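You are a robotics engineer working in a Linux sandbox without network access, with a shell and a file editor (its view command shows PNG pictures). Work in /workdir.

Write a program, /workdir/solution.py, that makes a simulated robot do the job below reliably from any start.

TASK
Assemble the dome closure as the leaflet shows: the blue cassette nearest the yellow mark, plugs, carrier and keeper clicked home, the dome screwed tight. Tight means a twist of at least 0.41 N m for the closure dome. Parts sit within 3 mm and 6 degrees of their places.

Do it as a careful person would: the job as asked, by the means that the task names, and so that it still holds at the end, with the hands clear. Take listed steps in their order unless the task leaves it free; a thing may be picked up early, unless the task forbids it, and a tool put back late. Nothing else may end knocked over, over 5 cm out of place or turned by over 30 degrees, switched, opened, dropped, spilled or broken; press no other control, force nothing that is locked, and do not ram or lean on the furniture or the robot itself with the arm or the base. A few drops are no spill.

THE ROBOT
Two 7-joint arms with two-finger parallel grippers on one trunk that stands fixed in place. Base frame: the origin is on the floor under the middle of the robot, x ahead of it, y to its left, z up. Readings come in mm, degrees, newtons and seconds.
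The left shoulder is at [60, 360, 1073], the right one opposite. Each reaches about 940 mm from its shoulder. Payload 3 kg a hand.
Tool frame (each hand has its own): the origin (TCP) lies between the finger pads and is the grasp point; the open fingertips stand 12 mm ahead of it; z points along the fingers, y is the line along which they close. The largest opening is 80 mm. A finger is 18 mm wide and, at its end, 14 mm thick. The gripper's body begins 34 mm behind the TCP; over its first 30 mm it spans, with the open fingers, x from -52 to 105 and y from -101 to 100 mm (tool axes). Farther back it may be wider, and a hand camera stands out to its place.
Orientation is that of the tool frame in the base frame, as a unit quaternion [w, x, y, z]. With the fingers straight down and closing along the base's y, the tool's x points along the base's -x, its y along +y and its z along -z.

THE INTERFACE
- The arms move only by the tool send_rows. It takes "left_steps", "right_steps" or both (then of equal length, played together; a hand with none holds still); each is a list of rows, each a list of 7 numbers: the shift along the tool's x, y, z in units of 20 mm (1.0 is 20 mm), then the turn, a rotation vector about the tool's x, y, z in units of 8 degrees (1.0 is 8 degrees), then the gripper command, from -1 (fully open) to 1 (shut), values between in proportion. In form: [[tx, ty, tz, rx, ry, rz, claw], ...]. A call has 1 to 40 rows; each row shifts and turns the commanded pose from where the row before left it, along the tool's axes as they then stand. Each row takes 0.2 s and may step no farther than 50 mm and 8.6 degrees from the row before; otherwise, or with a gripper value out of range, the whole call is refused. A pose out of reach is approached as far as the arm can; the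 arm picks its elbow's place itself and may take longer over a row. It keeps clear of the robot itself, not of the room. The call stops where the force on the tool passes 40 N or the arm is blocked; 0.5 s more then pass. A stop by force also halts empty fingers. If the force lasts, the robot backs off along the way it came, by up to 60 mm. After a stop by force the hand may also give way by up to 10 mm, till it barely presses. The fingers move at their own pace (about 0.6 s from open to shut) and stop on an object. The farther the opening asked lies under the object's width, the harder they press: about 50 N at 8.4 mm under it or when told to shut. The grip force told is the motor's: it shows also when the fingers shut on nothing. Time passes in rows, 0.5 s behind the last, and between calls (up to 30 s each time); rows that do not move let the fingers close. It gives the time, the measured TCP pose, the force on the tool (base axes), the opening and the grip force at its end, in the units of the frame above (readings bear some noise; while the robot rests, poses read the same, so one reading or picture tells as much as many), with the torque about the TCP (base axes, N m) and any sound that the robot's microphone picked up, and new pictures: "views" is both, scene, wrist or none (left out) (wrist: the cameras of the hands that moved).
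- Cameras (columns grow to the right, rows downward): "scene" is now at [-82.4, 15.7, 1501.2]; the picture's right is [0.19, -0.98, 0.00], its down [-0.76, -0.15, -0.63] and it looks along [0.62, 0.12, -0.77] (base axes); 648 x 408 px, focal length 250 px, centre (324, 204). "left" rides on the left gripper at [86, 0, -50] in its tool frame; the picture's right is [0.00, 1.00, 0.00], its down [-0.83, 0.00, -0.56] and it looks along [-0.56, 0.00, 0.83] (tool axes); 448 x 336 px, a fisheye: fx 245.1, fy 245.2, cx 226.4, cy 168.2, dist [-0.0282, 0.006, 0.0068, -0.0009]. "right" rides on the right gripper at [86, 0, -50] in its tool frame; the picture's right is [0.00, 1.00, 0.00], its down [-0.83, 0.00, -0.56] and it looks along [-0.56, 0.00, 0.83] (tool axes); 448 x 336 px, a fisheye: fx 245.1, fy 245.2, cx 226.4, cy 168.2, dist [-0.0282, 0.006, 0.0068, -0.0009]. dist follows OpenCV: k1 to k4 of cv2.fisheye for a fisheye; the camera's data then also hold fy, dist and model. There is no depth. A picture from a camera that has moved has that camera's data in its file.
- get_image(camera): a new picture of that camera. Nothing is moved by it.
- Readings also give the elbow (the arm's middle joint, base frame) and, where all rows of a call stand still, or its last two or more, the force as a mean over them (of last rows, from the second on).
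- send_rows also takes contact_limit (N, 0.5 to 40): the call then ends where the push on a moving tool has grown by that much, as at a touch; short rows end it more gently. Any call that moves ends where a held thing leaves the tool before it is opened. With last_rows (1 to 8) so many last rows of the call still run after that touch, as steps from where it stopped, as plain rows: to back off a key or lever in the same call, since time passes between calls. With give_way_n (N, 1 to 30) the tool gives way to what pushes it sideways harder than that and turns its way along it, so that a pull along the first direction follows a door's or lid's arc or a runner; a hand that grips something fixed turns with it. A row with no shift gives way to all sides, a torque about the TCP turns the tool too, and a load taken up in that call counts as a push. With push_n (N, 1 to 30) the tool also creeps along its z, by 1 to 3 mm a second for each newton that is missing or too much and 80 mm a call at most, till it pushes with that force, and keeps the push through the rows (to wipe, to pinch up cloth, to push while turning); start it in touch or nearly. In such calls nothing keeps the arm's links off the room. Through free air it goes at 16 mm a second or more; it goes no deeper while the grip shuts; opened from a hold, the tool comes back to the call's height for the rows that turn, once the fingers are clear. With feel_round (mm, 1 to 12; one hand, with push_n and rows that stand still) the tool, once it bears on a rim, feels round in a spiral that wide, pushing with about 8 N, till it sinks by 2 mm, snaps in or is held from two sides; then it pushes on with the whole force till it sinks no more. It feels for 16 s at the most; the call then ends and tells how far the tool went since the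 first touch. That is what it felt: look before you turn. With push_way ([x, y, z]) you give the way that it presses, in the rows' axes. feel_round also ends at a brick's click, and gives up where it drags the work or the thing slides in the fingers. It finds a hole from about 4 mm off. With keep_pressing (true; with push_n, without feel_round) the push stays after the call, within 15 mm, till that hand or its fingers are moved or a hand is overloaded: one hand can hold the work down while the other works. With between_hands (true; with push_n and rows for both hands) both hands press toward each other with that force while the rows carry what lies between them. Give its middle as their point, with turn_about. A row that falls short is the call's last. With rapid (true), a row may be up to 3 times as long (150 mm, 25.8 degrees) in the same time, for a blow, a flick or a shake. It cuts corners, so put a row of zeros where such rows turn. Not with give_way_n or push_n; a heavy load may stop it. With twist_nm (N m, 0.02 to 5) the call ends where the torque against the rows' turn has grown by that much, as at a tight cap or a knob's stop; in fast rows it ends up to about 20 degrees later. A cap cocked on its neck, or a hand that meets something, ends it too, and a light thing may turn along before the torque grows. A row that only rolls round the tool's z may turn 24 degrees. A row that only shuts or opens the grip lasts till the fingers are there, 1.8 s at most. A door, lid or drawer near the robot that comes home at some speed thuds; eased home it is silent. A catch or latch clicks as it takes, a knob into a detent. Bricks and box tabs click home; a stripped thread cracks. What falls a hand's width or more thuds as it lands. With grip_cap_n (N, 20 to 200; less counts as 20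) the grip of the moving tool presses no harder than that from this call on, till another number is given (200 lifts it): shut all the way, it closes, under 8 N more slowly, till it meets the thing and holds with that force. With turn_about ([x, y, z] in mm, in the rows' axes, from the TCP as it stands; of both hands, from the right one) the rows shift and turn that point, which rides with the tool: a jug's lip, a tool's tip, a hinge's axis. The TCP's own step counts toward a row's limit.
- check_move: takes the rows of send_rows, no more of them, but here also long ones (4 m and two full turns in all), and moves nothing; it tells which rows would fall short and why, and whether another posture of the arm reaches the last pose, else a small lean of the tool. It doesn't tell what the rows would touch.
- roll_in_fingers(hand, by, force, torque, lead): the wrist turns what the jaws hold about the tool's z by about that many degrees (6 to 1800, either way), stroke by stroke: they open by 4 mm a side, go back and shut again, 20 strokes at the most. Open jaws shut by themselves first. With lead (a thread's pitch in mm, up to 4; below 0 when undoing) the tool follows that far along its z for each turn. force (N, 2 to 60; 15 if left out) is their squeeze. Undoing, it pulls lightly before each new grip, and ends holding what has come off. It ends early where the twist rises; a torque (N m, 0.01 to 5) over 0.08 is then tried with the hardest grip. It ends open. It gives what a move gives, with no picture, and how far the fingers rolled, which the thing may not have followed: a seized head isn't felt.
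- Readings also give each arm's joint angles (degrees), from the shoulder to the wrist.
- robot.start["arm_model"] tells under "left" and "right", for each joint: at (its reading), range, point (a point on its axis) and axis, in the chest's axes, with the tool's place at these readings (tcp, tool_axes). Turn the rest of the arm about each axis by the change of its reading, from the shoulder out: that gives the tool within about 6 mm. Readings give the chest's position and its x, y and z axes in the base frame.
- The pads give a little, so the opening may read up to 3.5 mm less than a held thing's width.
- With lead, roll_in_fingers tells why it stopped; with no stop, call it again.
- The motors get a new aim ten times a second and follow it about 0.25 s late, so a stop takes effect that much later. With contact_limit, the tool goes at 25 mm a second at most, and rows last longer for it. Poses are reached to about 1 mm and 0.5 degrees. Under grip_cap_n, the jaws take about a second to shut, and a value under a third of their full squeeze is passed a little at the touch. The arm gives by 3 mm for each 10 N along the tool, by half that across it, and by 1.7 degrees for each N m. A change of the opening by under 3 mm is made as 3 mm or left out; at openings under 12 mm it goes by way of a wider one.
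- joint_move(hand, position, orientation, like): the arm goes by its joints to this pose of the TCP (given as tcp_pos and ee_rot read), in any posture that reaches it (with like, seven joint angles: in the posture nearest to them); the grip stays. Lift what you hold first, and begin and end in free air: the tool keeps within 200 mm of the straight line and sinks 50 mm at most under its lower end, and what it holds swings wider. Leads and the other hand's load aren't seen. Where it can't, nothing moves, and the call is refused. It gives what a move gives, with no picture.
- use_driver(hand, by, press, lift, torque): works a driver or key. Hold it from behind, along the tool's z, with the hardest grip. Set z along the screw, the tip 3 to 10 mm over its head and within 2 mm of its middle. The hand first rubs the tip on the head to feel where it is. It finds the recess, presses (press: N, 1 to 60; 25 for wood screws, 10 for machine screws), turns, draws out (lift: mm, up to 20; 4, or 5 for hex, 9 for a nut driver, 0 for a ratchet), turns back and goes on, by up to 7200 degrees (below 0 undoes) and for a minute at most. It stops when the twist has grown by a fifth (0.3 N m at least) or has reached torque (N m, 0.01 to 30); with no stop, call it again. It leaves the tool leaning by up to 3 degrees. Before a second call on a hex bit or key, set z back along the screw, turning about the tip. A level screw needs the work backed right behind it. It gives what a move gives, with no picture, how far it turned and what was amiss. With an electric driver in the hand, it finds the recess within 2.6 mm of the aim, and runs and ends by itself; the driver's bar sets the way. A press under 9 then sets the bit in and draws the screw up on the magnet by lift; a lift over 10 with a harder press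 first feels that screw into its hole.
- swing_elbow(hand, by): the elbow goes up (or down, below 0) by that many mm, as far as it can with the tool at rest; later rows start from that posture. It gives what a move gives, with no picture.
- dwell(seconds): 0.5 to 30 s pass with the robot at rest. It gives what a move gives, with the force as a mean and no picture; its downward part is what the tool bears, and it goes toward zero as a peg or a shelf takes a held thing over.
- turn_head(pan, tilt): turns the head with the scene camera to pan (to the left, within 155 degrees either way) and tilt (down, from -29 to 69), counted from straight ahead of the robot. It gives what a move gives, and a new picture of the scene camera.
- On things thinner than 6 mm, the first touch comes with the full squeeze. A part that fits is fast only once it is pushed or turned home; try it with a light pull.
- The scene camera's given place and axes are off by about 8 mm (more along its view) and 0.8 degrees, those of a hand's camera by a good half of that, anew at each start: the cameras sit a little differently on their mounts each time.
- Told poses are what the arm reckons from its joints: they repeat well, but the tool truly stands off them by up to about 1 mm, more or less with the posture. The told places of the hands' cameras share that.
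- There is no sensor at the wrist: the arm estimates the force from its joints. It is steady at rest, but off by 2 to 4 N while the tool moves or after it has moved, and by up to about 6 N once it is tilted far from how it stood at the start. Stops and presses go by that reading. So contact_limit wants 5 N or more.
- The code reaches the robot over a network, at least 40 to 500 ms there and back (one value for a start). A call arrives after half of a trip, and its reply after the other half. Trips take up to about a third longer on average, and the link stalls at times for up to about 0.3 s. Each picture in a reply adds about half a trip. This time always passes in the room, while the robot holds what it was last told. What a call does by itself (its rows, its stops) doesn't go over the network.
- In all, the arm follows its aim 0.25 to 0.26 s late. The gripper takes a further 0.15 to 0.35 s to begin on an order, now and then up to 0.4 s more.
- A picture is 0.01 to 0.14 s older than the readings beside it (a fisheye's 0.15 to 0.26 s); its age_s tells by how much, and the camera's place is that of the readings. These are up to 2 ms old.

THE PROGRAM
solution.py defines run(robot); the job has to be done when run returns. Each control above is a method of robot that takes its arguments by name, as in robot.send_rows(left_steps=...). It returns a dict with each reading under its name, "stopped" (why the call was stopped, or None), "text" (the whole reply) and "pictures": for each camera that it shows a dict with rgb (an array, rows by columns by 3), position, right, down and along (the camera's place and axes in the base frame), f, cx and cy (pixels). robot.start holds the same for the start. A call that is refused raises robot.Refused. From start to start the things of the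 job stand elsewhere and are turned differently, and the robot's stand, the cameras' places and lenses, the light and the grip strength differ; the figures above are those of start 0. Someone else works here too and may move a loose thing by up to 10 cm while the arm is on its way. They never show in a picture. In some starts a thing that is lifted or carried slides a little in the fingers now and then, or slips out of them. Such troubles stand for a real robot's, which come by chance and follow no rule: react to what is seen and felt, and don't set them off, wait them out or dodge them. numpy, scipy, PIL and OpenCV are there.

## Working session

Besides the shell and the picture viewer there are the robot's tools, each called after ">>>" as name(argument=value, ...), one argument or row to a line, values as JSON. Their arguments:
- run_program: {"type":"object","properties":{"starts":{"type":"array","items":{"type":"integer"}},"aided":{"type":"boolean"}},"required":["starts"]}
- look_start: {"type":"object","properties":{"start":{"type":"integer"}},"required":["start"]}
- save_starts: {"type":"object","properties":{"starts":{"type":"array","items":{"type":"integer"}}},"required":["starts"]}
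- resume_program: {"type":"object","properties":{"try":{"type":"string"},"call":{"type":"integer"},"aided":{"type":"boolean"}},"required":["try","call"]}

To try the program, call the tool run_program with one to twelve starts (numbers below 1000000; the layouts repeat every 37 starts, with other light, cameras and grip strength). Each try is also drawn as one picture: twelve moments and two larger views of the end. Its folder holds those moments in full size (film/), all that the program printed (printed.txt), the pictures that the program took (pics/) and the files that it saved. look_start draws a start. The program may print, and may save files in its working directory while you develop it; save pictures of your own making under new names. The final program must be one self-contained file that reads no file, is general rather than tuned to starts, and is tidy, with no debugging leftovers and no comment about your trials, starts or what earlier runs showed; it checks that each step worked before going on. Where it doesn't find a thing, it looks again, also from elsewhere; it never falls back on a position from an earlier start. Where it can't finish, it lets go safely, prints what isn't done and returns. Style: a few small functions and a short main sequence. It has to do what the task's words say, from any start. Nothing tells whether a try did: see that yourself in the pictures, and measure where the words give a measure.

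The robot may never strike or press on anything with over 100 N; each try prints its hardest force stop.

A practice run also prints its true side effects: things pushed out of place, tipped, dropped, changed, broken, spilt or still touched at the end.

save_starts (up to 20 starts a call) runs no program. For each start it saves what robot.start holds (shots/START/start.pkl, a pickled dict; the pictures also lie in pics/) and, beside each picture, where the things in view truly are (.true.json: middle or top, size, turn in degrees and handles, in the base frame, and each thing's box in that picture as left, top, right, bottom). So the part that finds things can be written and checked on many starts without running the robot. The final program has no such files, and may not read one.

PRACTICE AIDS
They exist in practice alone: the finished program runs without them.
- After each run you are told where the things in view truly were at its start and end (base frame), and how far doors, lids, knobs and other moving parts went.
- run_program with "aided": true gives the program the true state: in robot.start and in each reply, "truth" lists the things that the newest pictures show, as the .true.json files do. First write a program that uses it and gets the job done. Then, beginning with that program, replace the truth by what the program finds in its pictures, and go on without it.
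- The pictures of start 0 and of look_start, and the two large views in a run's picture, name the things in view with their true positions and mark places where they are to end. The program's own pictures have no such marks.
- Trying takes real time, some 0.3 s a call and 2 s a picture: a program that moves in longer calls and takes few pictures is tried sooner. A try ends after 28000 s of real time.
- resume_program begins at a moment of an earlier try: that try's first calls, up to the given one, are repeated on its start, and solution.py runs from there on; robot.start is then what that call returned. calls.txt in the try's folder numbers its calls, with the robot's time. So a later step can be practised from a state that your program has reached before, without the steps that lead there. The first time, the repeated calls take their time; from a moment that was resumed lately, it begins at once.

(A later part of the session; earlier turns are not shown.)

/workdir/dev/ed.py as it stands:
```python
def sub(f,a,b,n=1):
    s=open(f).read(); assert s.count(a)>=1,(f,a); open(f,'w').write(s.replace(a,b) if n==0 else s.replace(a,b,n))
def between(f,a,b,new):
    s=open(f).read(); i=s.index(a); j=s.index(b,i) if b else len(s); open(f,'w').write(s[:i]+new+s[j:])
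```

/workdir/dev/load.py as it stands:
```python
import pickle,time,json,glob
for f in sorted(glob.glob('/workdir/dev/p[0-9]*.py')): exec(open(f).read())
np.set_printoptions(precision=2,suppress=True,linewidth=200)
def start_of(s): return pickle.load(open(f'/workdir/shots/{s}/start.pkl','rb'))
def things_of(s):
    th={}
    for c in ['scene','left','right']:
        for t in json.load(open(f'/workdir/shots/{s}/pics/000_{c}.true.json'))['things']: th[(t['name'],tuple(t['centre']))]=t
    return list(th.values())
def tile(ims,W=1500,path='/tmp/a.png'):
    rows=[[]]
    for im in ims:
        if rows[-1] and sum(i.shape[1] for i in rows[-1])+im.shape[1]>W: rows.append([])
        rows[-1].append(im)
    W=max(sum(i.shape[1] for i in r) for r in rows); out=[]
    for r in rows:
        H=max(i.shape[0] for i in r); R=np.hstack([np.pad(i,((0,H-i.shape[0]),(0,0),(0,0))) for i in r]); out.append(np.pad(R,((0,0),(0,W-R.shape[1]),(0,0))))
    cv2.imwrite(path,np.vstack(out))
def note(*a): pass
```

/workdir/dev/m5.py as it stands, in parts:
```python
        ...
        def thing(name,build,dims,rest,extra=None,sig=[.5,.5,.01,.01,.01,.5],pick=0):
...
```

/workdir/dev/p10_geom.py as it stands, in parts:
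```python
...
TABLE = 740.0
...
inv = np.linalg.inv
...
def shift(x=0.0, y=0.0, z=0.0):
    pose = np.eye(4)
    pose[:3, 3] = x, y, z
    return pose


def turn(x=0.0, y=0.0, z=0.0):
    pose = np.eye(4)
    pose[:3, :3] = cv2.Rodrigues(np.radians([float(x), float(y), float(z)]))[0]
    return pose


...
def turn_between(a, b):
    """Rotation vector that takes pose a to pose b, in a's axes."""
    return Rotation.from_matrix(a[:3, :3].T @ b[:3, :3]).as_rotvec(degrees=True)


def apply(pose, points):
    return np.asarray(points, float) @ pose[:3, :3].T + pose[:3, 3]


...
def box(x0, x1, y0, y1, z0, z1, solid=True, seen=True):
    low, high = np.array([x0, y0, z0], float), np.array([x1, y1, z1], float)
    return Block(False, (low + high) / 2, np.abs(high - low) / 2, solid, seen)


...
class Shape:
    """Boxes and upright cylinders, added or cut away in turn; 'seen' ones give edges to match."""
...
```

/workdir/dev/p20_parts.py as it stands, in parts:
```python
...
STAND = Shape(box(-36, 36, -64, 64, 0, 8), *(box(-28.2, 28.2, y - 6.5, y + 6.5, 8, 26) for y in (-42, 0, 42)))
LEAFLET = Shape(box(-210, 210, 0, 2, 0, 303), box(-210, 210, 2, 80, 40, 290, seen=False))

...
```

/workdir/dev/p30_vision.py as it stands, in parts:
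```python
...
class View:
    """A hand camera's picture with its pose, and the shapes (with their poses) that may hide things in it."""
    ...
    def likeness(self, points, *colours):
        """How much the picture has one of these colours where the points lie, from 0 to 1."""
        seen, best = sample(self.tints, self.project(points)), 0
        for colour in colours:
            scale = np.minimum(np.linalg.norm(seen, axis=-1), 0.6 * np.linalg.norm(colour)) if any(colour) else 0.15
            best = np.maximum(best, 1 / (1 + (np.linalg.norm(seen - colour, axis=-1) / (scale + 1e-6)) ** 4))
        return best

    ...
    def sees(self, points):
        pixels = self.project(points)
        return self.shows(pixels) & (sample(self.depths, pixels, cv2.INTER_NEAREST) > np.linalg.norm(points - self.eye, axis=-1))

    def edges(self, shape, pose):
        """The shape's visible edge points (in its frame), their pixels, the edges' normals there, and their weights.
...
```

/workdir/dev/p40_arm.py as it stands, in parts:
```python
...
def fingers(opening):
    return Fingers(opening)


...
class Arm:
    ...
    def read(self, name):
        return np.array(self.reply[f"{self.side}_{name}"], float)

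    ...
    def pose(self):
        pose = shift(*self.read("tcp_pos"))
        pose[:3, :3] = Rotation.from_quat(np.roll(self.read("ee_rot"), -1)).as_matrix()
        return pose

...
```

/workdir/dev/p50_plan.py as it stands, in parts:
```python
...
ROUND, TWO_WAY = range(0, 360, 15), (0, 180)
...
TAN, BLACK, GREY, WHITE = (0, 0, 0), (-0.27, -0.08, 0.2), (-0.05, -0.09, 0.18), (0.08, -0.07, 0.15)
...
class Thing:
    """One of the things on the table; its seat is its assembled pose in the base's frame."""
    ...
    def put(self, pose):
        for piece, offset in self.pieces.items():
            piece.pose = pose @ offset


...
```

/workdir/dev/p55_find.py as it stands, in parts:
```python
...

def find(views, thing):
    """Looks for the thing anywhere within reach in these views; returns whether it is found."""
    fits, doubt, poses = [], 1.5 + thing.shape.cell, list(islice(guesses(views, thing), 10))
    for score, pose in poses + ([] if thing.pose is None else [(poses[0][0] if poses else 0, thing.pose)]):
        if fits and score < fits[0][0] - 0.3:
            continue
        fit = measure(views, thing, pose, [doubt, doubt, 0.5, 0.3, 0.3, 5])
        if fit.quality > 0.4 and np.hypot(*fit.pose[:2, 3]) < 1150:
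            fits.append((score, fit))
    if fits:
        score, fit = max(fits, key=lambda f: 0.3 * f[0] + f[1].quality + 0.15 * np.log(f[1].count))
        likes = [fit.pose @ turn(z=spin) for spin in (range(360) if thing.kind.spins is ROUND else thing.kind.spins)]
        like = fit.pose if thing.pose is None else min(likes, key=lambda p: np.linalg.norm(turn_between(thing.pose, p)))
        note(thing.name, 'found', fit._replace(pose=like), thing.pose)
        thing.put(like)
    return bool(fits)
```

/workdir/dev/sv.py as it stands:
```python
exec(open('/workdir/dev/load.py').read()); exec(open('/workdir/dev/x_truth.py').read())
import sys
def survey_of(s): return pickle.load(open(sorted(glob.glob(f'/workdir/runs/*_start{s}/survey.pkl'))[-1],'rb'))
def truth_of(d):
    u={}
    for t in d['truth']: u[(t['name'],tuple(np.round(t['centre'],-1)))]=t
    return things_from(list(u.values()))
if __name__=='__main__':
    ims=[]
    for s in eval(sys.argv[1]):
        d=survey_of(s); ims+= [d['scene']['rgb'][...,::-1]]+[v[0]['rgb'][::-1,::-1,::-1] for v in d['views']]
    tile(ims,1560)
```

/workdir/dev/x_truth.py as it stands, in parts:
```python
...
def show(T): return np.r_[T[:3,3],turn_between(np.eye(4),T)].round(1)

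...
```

View /tmp/a.png

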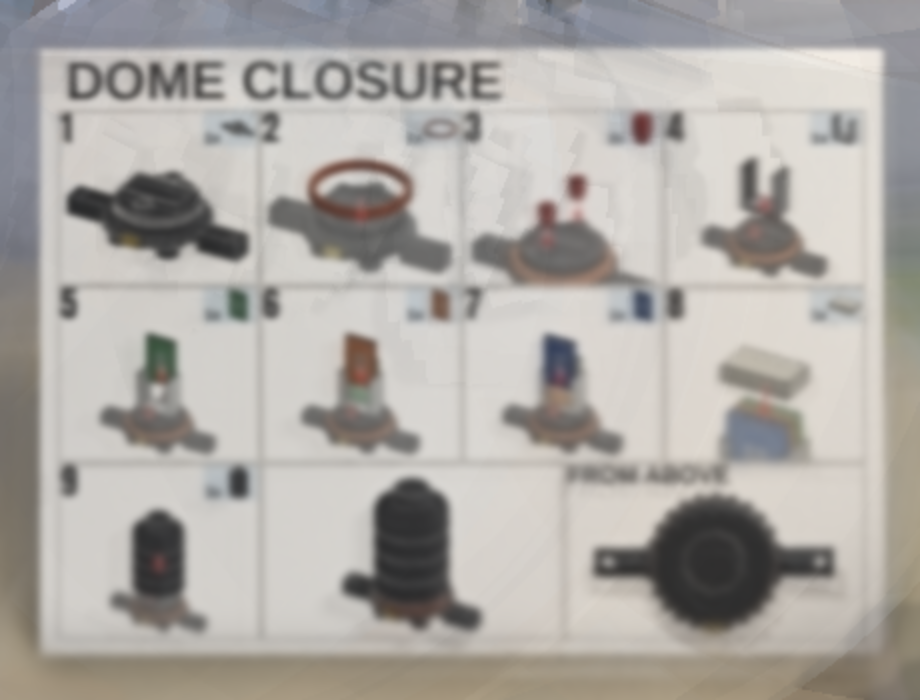

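```bash
cd /workdir/dev; export OMP_NUM_THREADS=1 OPENBLAS_NUM_THREADS=1; cat f5.py; python - <<'E'
from ed import *
sub('p20_parts.py','LEAFLET = Shape(box(-210, 210, 0, 2, 0, 303), box(-210, 210, 2, 80, 40, 290, seen=False))',
'''LEAFLET = Shape(box(-210.3, 210.3, 0, 2, 3.5, 306.5), box(-210, 210, 2, 80, 40, 290, seen=False),
                *(box(-201, 201, 0, 0.5, z, z + 87, solid=False) for z in (11.5, 99.5, 187.5)))''')
E
cat > u5.py <<'E'
exec(open('/workdir/dev/sv.py').read().split("\nif __n"+"ame__")[0])
_m=measure; V=len(sys.argv)>2
def measure(views,t,pose,*a,**k):
    f=_m(views,t,pose,*a,**k)
    if V: print('   guess',show(inv(P@U)@pose@U)[[0,1,5]],'->',show(inv(P@U)@f.pose@U)[[0,1,5]],round(f.quality,2),f.count)
    return f
def note(*a): print(f'q{a[2].quality:.2f}',end=' ')
U=turn(x=29.5)
for s in eval(sys.argv[1]):
    d=survey_of(s); T=truth_of(d); t0=time.time()
    if 'leaflet' not in T: continue
    P=T['leaflet'].pose; views=[View(lens,cam,[(fingers(80),tool)]) for lens,cam,tool in d['views']]
    t=Thing([],'leaflet','leaflet',WHITE); print(s,end=':')
    print(show(inv(P@U)@t.pose@U)[[0,1,5]] if find(views,t) else 'NONE',end='; ',flush=True)
E
(python u5.py "range(37,55)" > /tmp/1 & python u5.py "range(55,74)" >/tmp/2; wait; cat /tmp/1 /tmp/2 | sed -E 's/ +/ /g')
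```

```text
exec(open('/workdir/dev/sv.py').read().split("\nif __n"+"ame__")[0])
SLOTS=[shift(0,y,8) for y in (-42,0,42)]
Q={}
def note(n,w,f,*a): Q[n]=f
for s in eval(sys.argv[1]):
    d=survey_of(s); T=truth_of(d); things=[]; t0=time.time()
    views=[View(l,p,[(fingers(80),tp)]) for l,p,tp in d['views']]
    N={n:Thing(things,n,'cassette' if n in('green','blue','orange') else n.rstrip('01'),COL[n]) for n in 'leaflet base dome stand green orange blue'.split()}
    for n in('leaflet','base','dome'): N[n].pose=T[n].pose if n in T else None
    st=N['stand']; C=[N[c] for c in('green','orange','blue')]; st.mounted=dict(zip(C,SLOTS))
    ok=find(views,st)
    if not ok: print(s,'MISSED',flush=True); continue
    top=np.array([[(x,0,z) for x in range(-18,19,6) for z in (72,76)]],float)
    M=np.array([[sum((v.likeness(apply(st.pose@sl,top),c.colour)*v.shows(v.project(apply(st.pose@sl,top)))).mean() for v in views) for sl in SLOTS] for c in C])
    sc=sorted([(sum(M[i,p[i]] for i in range(3)),p) for p in permutations(range(3))])
    st.mounted={c:SLOTS[k] for c,k in zip(C,sc[-1][1])}; st.put(st.pose)
    print(s,f"q{Q['stand'].quality:.2f} n{Q['stand'].count}",[round(float(np.linalg.norm(c.middle-T[c.name].middle)),1) for c in C],f'{sc[-1][0]:.1f} {sc[-2][0]:.1f} {time.time()-t0:.0f}s',flush=True)
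37:q0.70 [0.3 1.3 0. ]; 38:q0.69 [-0.1 -0. 0.4]; 39:q0.54 [ 0.1 2.4 -0.7]; 40:q0.62 [-1.2 -1.8 -0.2]; 41:q0.49 [ 3. -0.4 1.1]; 42:q0.69 [ 0.2 1.4 -1. ]; 43:q0.53 [-2.3 3.2 -0.8]; 44:NONE; 45:q0.57 [ 0.5 1.6 -0.1]; 46:q0.59 [ 2.3 1.4 -0.9]; 47:q0.53 [ -11.9 119.2 -168.9]; 48:q0.42 [ 107.1 96.5 -177. ]; 49:q0.57 [ 0.7 -0.1 0. ]; 50:q0.71 [-0.6 0.4 -0.5]; 51:q0.63 [ 0.4 0.4 -0.5]; 52:q0.44 [-44.7 1.9 -0.1]; 53:q0.71 [ 0.4 0.6 -0.4]; 55:q0.40 [ -25.3 143.4 -160.6]; 56:q0.70 [ 0.9 -0.1 -0.4]; 57:q0.69 [2. 0.8 0.4]; 58:q0.67 [ 0.7 -0.2 0.4]; 59:q0.60 [-0.1 -0.5 0.1]; 60:q0.62 [ 2.8 0.1 -0.1]; 61:q0.67 [2.2 1.5 0. ]; 62:NONE; 63:q0.62 [0.1 1.2 0. ]; 64:q0.70 [ 1. -0.9 -0.2]; 65:q0.68 [ 2.2 -0.3 0.4]; 66:q0.48 [ -24.7 152.9 -161.7]; 67:q0.65 [-1.3 -0.7 -0.3]; 68:q0.65 [-0.1 1.2 -0.4]; 69:q0.51 [-1.4 -0.4 -0.5]; 70:q0.63 [2.1 1.1 0.5]; 71:q0.72 [-0.6 -1.5 -0.2]; 72:q0.57 [ 1.5 1.5 -0.5]; 73:q0.60 [0.6 2.1 0.2]; 
```

```bash
cd /workdir/dev; export OMP_NUM_THREADS=1 OPENBLAS_NUM_THREADS=1; python u5.py "[44,62,47,48,55,52]" v | sed -E 's/ +/ /g'| cut -c1-90; cat > u6.py <<'E'
exec(open('/workdir/dev/sv.py').read().split("\nif __n"+"ame__")[0])
ims=[]
for s in [44,62,47,55]:
    d=survey_of(s); P=truth_of(d)['leaflet'].pose
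    views=[View(lens,cam,[(fingers(80),tool)]) for lens,cam,tool in d['views']]
    for v in sorted(views,key=lambda v:-len(v.edges(LEAFLET,P)[1]))[:2]:
        c=np.array(WHITE); sc=np.minimum(np.linalg.norm(v.tints,axis=-1),0.6*np.linalg.norm(c))
        lk=1/(1+(np.linalg.norm(v.tints-c,axis=-1)/(sc+1e-6))**4)
        ims+=[cv2.resize(i,None,fx=.7,fy=.7) for i in (v.lens['rgb'][::-1,::-1,::-1],np.uint8(np.dstack([lk*255]*3))[::-1,::-1])]
tile(ims,1300)
E
python u6.py
```

```text
44: guess [ -2. 155.2 -176. ] -> [ -6. 121.5 -171.2] 0.3 847
 guess [ 48.2 -71.8 16. ] -> [ 34.7 -45.6 16.9] 0.18 4168
 guess [-61.1 0.5 -20. ] -> [-44.3 6. -16.3] 0.19 3729
 guess [42.8 12.4 4. ] -> [17. -2.4 2.5] 0.34 4112
 guess [ -17. 163.9 -128. ] -> [ -20.3 180.6 -133.6] 0.16 666
 guess [214.7 1.9 52. ] -> [237.9 1.9 56.6] 0.14 5083
 guess [158.1 -13.1 136. ] -> [136.2 -35.1 137. ] 0.13 3055
 guess [ 115.7 -63.1 -128. ] -> [ 90.4 -47.3 -127. ] 0.12 3386
 guess [234.1 31. 88. ] -> [250.8 40.9 92.4] 0.13 2167
 guess [348.9 -27.2 52. ] -> [330.8 -20.8 48.7] 0.08 5211
NONE; 62: guess [-37. 26.4 -13. ] -> [-10.7 5.1 -4. ] 0.32 4490
 guess [-133.2 228.9 -121. ] -> [-133.5 209.4 -115. ] 0.19 3708
 guess [ -54.2 182.9 -157. ] -> [ -53.9 157.4 -149.7] 0.18 3247
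 guess [-109.3 99.2 -169. ] -> [-103.4 106.9 -174.7] 0.11 1006
 guess [-142.4 158.2 -133. ] -> [-123.3 127.1 -129. ] 0.2 3385
 guess [-12.3 -42.6 107. ] -> [ 12.6 -37. 108.1] 0.19 912
 guess [ 20.9 -183.6 23. ] -> [ 31.5 -192. 28.2] 0.16 4388
 guess [ -47.5 6.9 -169. ] -> [ -53. 45.6 -167.8] 0.17 2400
 guess [-104.8 -90.5 59. ] -> [-88.3 -86.5 62.8] 0.14 4369
 guess [ 105. -163.7 35. ] -> [ 80.7 -146.3 32.9] 0.15 2829
NONE; 47: guess [ 14.3 -3.9 113. ] -> [ 39.3 15.8 116.1] 0.16 2683
 guess [ 71.3 -54.7 29. ] -> [ 74.4 -50. 28.8] 0.21 4137
 guess [ 1.6 120.2 -175. ] -> [ -11.9 119.2 -168.9] 0.53 443
 guess [-74.2 -23.6 -31. ] -> [-68.8 -18.6 -29.5] 0.17 3706
 guess [ 66.7 -16.7 17. ] -> [ 42.8 -21.9 16. ] 0.19 3894
 guess [ -0.5 124.4 -115. ] -> [ -31.7 139.9 -115.8] 0.08 1112
 guess [ 203.8 -118.2 137. ] -> [ 221.1 -110.5 135.6] 0.13 930
 guess [ 292. -162.5 65. ] -> [ 312.2 -159. 69.9] 0.09 2927
 guess [ 92.1 -154.4 -19. ] -> [ 91.2 -141.3 -16.3] 0.11 4577
 guess [ 69.2 -104.7 -79. ] -> [ 49.1 -88.5 -83.6] 0.13 4723
q0.53 [ -11.9 119.2 -168.9]; 48: guess [48.5 8.3 13. ] -> [34.5 -0.9 7.5] 0.28 3818
 guess [ 2. 144. -179.] -> [ 6.5 123.8 173.9] 0.35 516
 guess [ 35.8 -21.6 13. ] -> [ 13.7 -15.4 6.8] 0.3 3915
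 guess [ 14.4 51.8 109. ] -> [ -2.9 48.3 112.5] 0.14 2928
 guess [-79.3 153.4 145. ] -> [-83. 183.6 149.2] 0.29 329
 guess [ -6.2 122.7 -155. ] -> [ -16.5 102.9 -150.5] 0.23 738
 guess [ 67.4 -71.7 133. ] -> [ 61.8 -62.8 137.3] 0.2 1472
 guess [ 122.7 100.8 -179. ] -> [ 107.1 96.5 -177. ] 0.42 706
 guess [ 120.1 -6.4 -131. ] -> [ 107.6 -11.8 -127.2] 0.16 3741
 guess [ 263.7 -111.3 49. ] -> [ 273.1 -114.4 50.5] 0.16 2582
q0.42 [ 107.1 96.5 -177. ]; 55: guess [ 66.5 5.4 138. ] -> [ 90.9 27.7 136.6] 0.14 2059
 guess [ 71.6 28.5 162. ] -> [ 82.2 36.4 166.7] 0.19 828
 guess [-93.9 1.1 -30. ] -> [-77. 10.3 -29.5] 0.19 4497
 guess [ 25.6 3.3 -174. ] -> [ 4.5 -7.3 -165.7] 0.15 886
 guess [ 2.4 158. -162. ] -> [ -25.3 143.4 -160.6] 0.4 571
 guess [112.1 3.7 150. ] -> [118.6 20.5 152.2] 0.2 2283
 guess [ 55.6 -84.5 -102. ] -> [ 72. -103.5 -96.7] 0.15 3089
 guess [ -5.2 -108.1 -18. ] -> [ -0.5 -106.6 -14.9] 0.12 5081
 guess [ 50.6 -107.6 -90. ] -> [ 72.3 -117.8 -86.8] 0.15 3028
 guess [ -7.8 -108.1 -18. ] -> [ -1.3 -104.9 -15. ] 0.12 5057
q0.40 [ -25.3 143.4 -160.6]; 52: guess [ 4.9 -86.6 109. ] -> [ 36.3 -81.8 106.9] 0.16 2255
 guess [ -0.9 -101.5 109. ] -> [ 32.1 -91.1 108.4] 0.15 2232
 guess [-107.8 -65.7 -143. ] -> [-124.8 -30.7 -141.6] 0.17 3574
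 guess [ -2.4 -188.1 25. ] -> [ -24.8 -152.7 24.7] 0.16 5213
 guess [ 1.6 -191.6 25. ] -> [ -27.4 -162.3 25.1] 0.14 5280
 guess [-200. 18.9 -155. ] -> [-185.2 -6.9 -156.3] 0.15 2328
 guess [-195.6 103.7 -119. ] -> [-178.6 82.7 -117.1] 0.22 3338
 guess [ -70.7 -48.7 -155. ] -> [ -88.4 -13.8 -156.5] 0.16 3379
 guess [-187.2 -0.2 -59. ] -> [-162.4 13.2 -57.9] 0.18 4258
 guess [-50.6 -8.7 1. ] -> [-44.7 1.9 -0.1] 0.44 4241
q0.44 [-44.7 1.9 -0.1]; 
```

View /tmp/a.png

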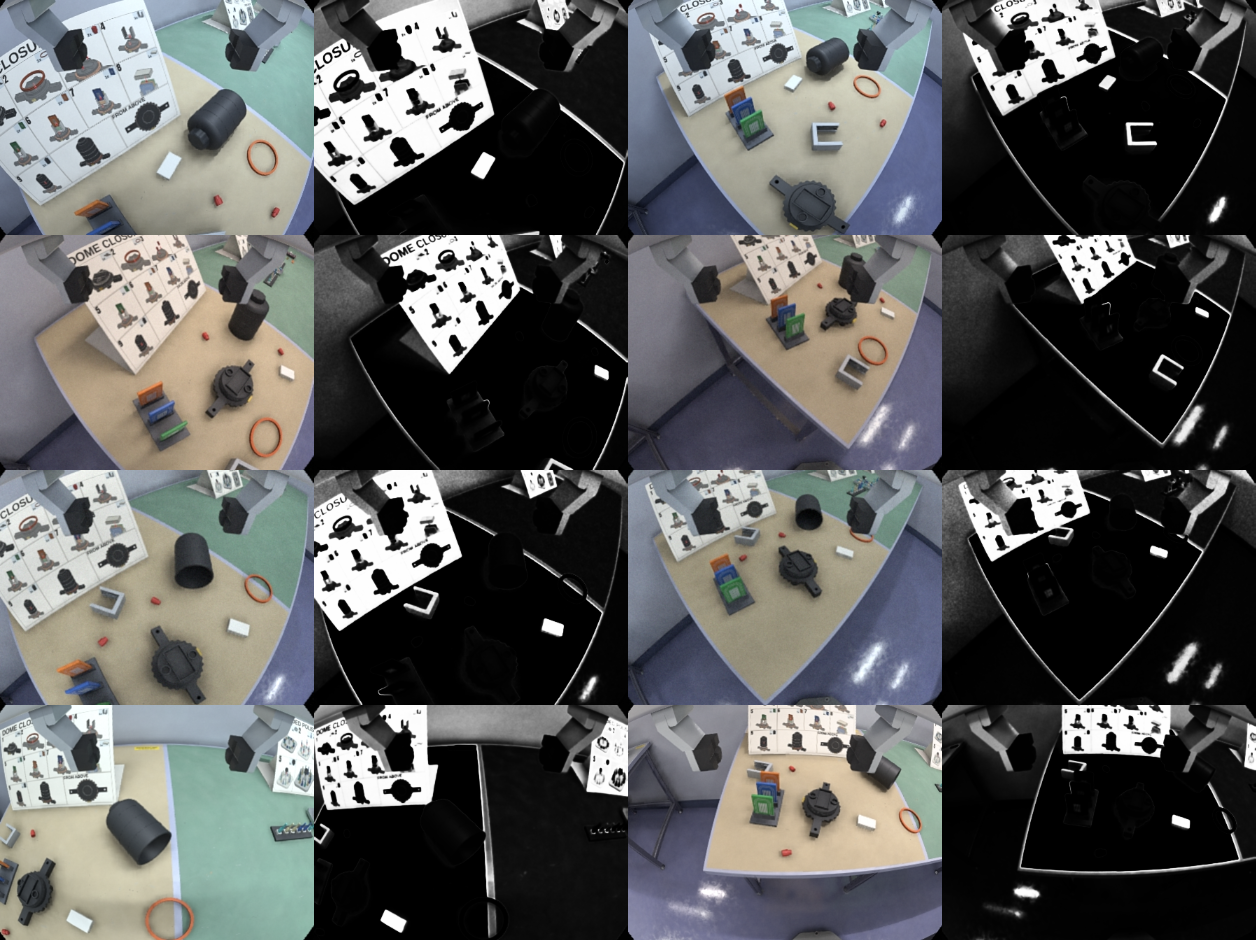

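```bash
cd /workdir/dev; export OMP_NUM_THREADS=1 OPENBLAS_NUM_THREADS=1; python - <<'E'
from ed import *
between('p55_find.py','def find(views, thing):',None,'''def sheet_guesses(views, thing):
    """Likewise for the leaflet: a white sheet that faces the robot, with the table before it."""
    rest, across = thing.kind.rests[0], range(-195, 196, 65)
    cues = [(apply(rest, list(product(across, [0], (15, 100, 187, 290)))), WHITE, 2),
            (apply(rest, list(product((-230, 230), [0], (60, 150, 240)))), WHITE, -0.5),
            (np.array(list(product(across, [-18], [0]))), TAN, 1)]
    poses = np.array([turn(z=bearing - 90) @ shift(0, far, TABLE) @ turn(z=yaw)
                      for bearing, far, yaw in product(range(-50, 51, 2), range(600, 1150, 25), range(-56, 57, 7))])
    scores = np.zeros(len(poses))
    for view, (points, colour, weight) in product(views, cues):
        points = points @ poses[:, :3, :3].transpose(0, 2, 1) + poses[:, None, :3, 3]
        scores += weight * np.mean((view.likeness(points, colour) - 0.5) * view.sees(points), axis=1) / len(views)
    return ((scores[k], poses[k] @ rest) for k in np.argsort(-scores))


def find(views, thing):
    """Looks for the thing anywhere within reach in these views; returns whether it is found."""
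    fits, doubt, last = [], 1.5 + thing.shape.cell, thing.pose
    poses = list(islice((sheet_guesses if thing.shape is LEAFLET else guesses)(views, thing), 10))
    for score, pose in poses + ([] if last is None else [(poses[0][0] if poses else 0, last)]):
        if fits and score < fits[0][0] - 0.3:
            continue
        fit = measure(views, thing, pose, [doubt, doubt, 0.5, 0.3, 0.3, 5])
        moved = 0 if last is None else min(np.linalg.norm((fit.pose - last)[:2, 3]), 200)
        if fit.quality > 0.4 and fit.pose[0, 3] > 180 and np.hypot(*fit.pose[:2, 3]) < 1150:
            fits.append((score, 0.3 * score + fit.quality + 0.15 * np.log(fit.count) - moved / 1000, fit))
    if fits:
        fit = max(fits, key=lambda f: f[1])[2]
        likes = [fit.pose @ turn(z=spin) for spin in (range(360) if thing.kind.spins is ROUND else thing.kind.spins)]
        like = fit.pose if last is None else min(likes, key=lambda p: np.linalg.norm(turn_between(last, p)))
        note(thing.name, 'found', fit._replace(pose=like), last)
        thing.put(like)
    return bool(fits)
''')
E
time (python u5.py "range(37,55)" > /tmp/1 & python u5.py "range(55,74)" >/tmp/2; wait; cat /tmp/1 /tmp/2 | sed -E 's/ +/ /g'); python - <<'E'
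exec(open('/workdir/dev/sv.py').read().split("\nif __n"+"ame__")[0])
o=[]
for s in range(37,74):
    T=truth_of(survey_of(s))
    if 'leaflet' in T:
        P=T['leaflet'].pose; b=np.degrees(np.arctan2(P[1,3],P[0,3])); o.append((b,np.hypot(*P[:2,3]),np.degrees(np.arctan2(P[1,0],P[0,0]))-(b-90)))
print(np.min(o,0),np.max(o,0))
E
```

```text
37:q0.72 [-0. 1.1 -0.1]; 38:q0.67 [0.1 0. 0.4]; 39:q0.54 [ 0.1 1.8 -0.6]; 40:q0.63 [-0.9 -1.6 -0.1]; 41:q0.48 [ 2.3 -1.4 0.8]; 42:q0.70 [ 0.5 1.3 -1. ]; 43:q0.58 [-2.6 1.9 -1.4]; 44:q0.44 [ 0.6 -9.8 -0.7]; 45:q0.59 [-2.4 0.6 -0.4]; 46:q0.62 [-0.4 1. -0.5]; 47:q0.68 [ 1.7 -0.4 0.3]; 48:q0.75 [-0.7 -1.1 -0.5]; 49:q0.58 [ 0.9 0.7 -0.5]; 50:q0.71 [-0.6 0.2 -0.4]; 51:q0.61 [ 0.9 0.8 -0.6]; 52:q0.67 [-1.4 2.6 -0.3]; 53:q0.70 [ 0.5 0.5 -0.3]; 55:q0.62 [-1.1 3.3 0.2]; 56:q0.70 [ 0.9 -0.1 -0.3]; 57:q0.71 [2.2 1. 0.5]; 58:q0.69 [0.4 0.2 0.3]; 59:q0.60 [ 0.1 -0.6 0.2]; 60:q0.66 [ 1. -0.1 -0.2]; 61:q0.67 [ 1.7 1.6 -0.2]; 62:q0.67 [ 1.2 -0.2 0.2]; 63:q0.62 [0.1 1.4 0.1]; 64:q0.70 [ 0.9 -1.2 -0.2]; 65:q0.65 [ 1.7 -0.5 0.2]; 66:q0.50 [0.5 4.8 1.1]; 67:q0.65 [-1.6 -1. -0.3]; 68:q0.67 [-0. 0.5 -0.2]; 69:q0.52 [-1.1 -0.5 -0.3]; 70:q0.67 [-0.6 0.5 0.1]; 71:q0.71 [-0.3 -1.9 -0.1]; 72:q0.59 [ 0.3 -0.3 0.2]; 73:q0.63 [ 0.2 1. -0.1]; [-26.66 691.71 -22.62] [ 26.76 917.76  46.8 ]
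real	5m32.756s
user	7m43.310s
sys	1m16.186s
```

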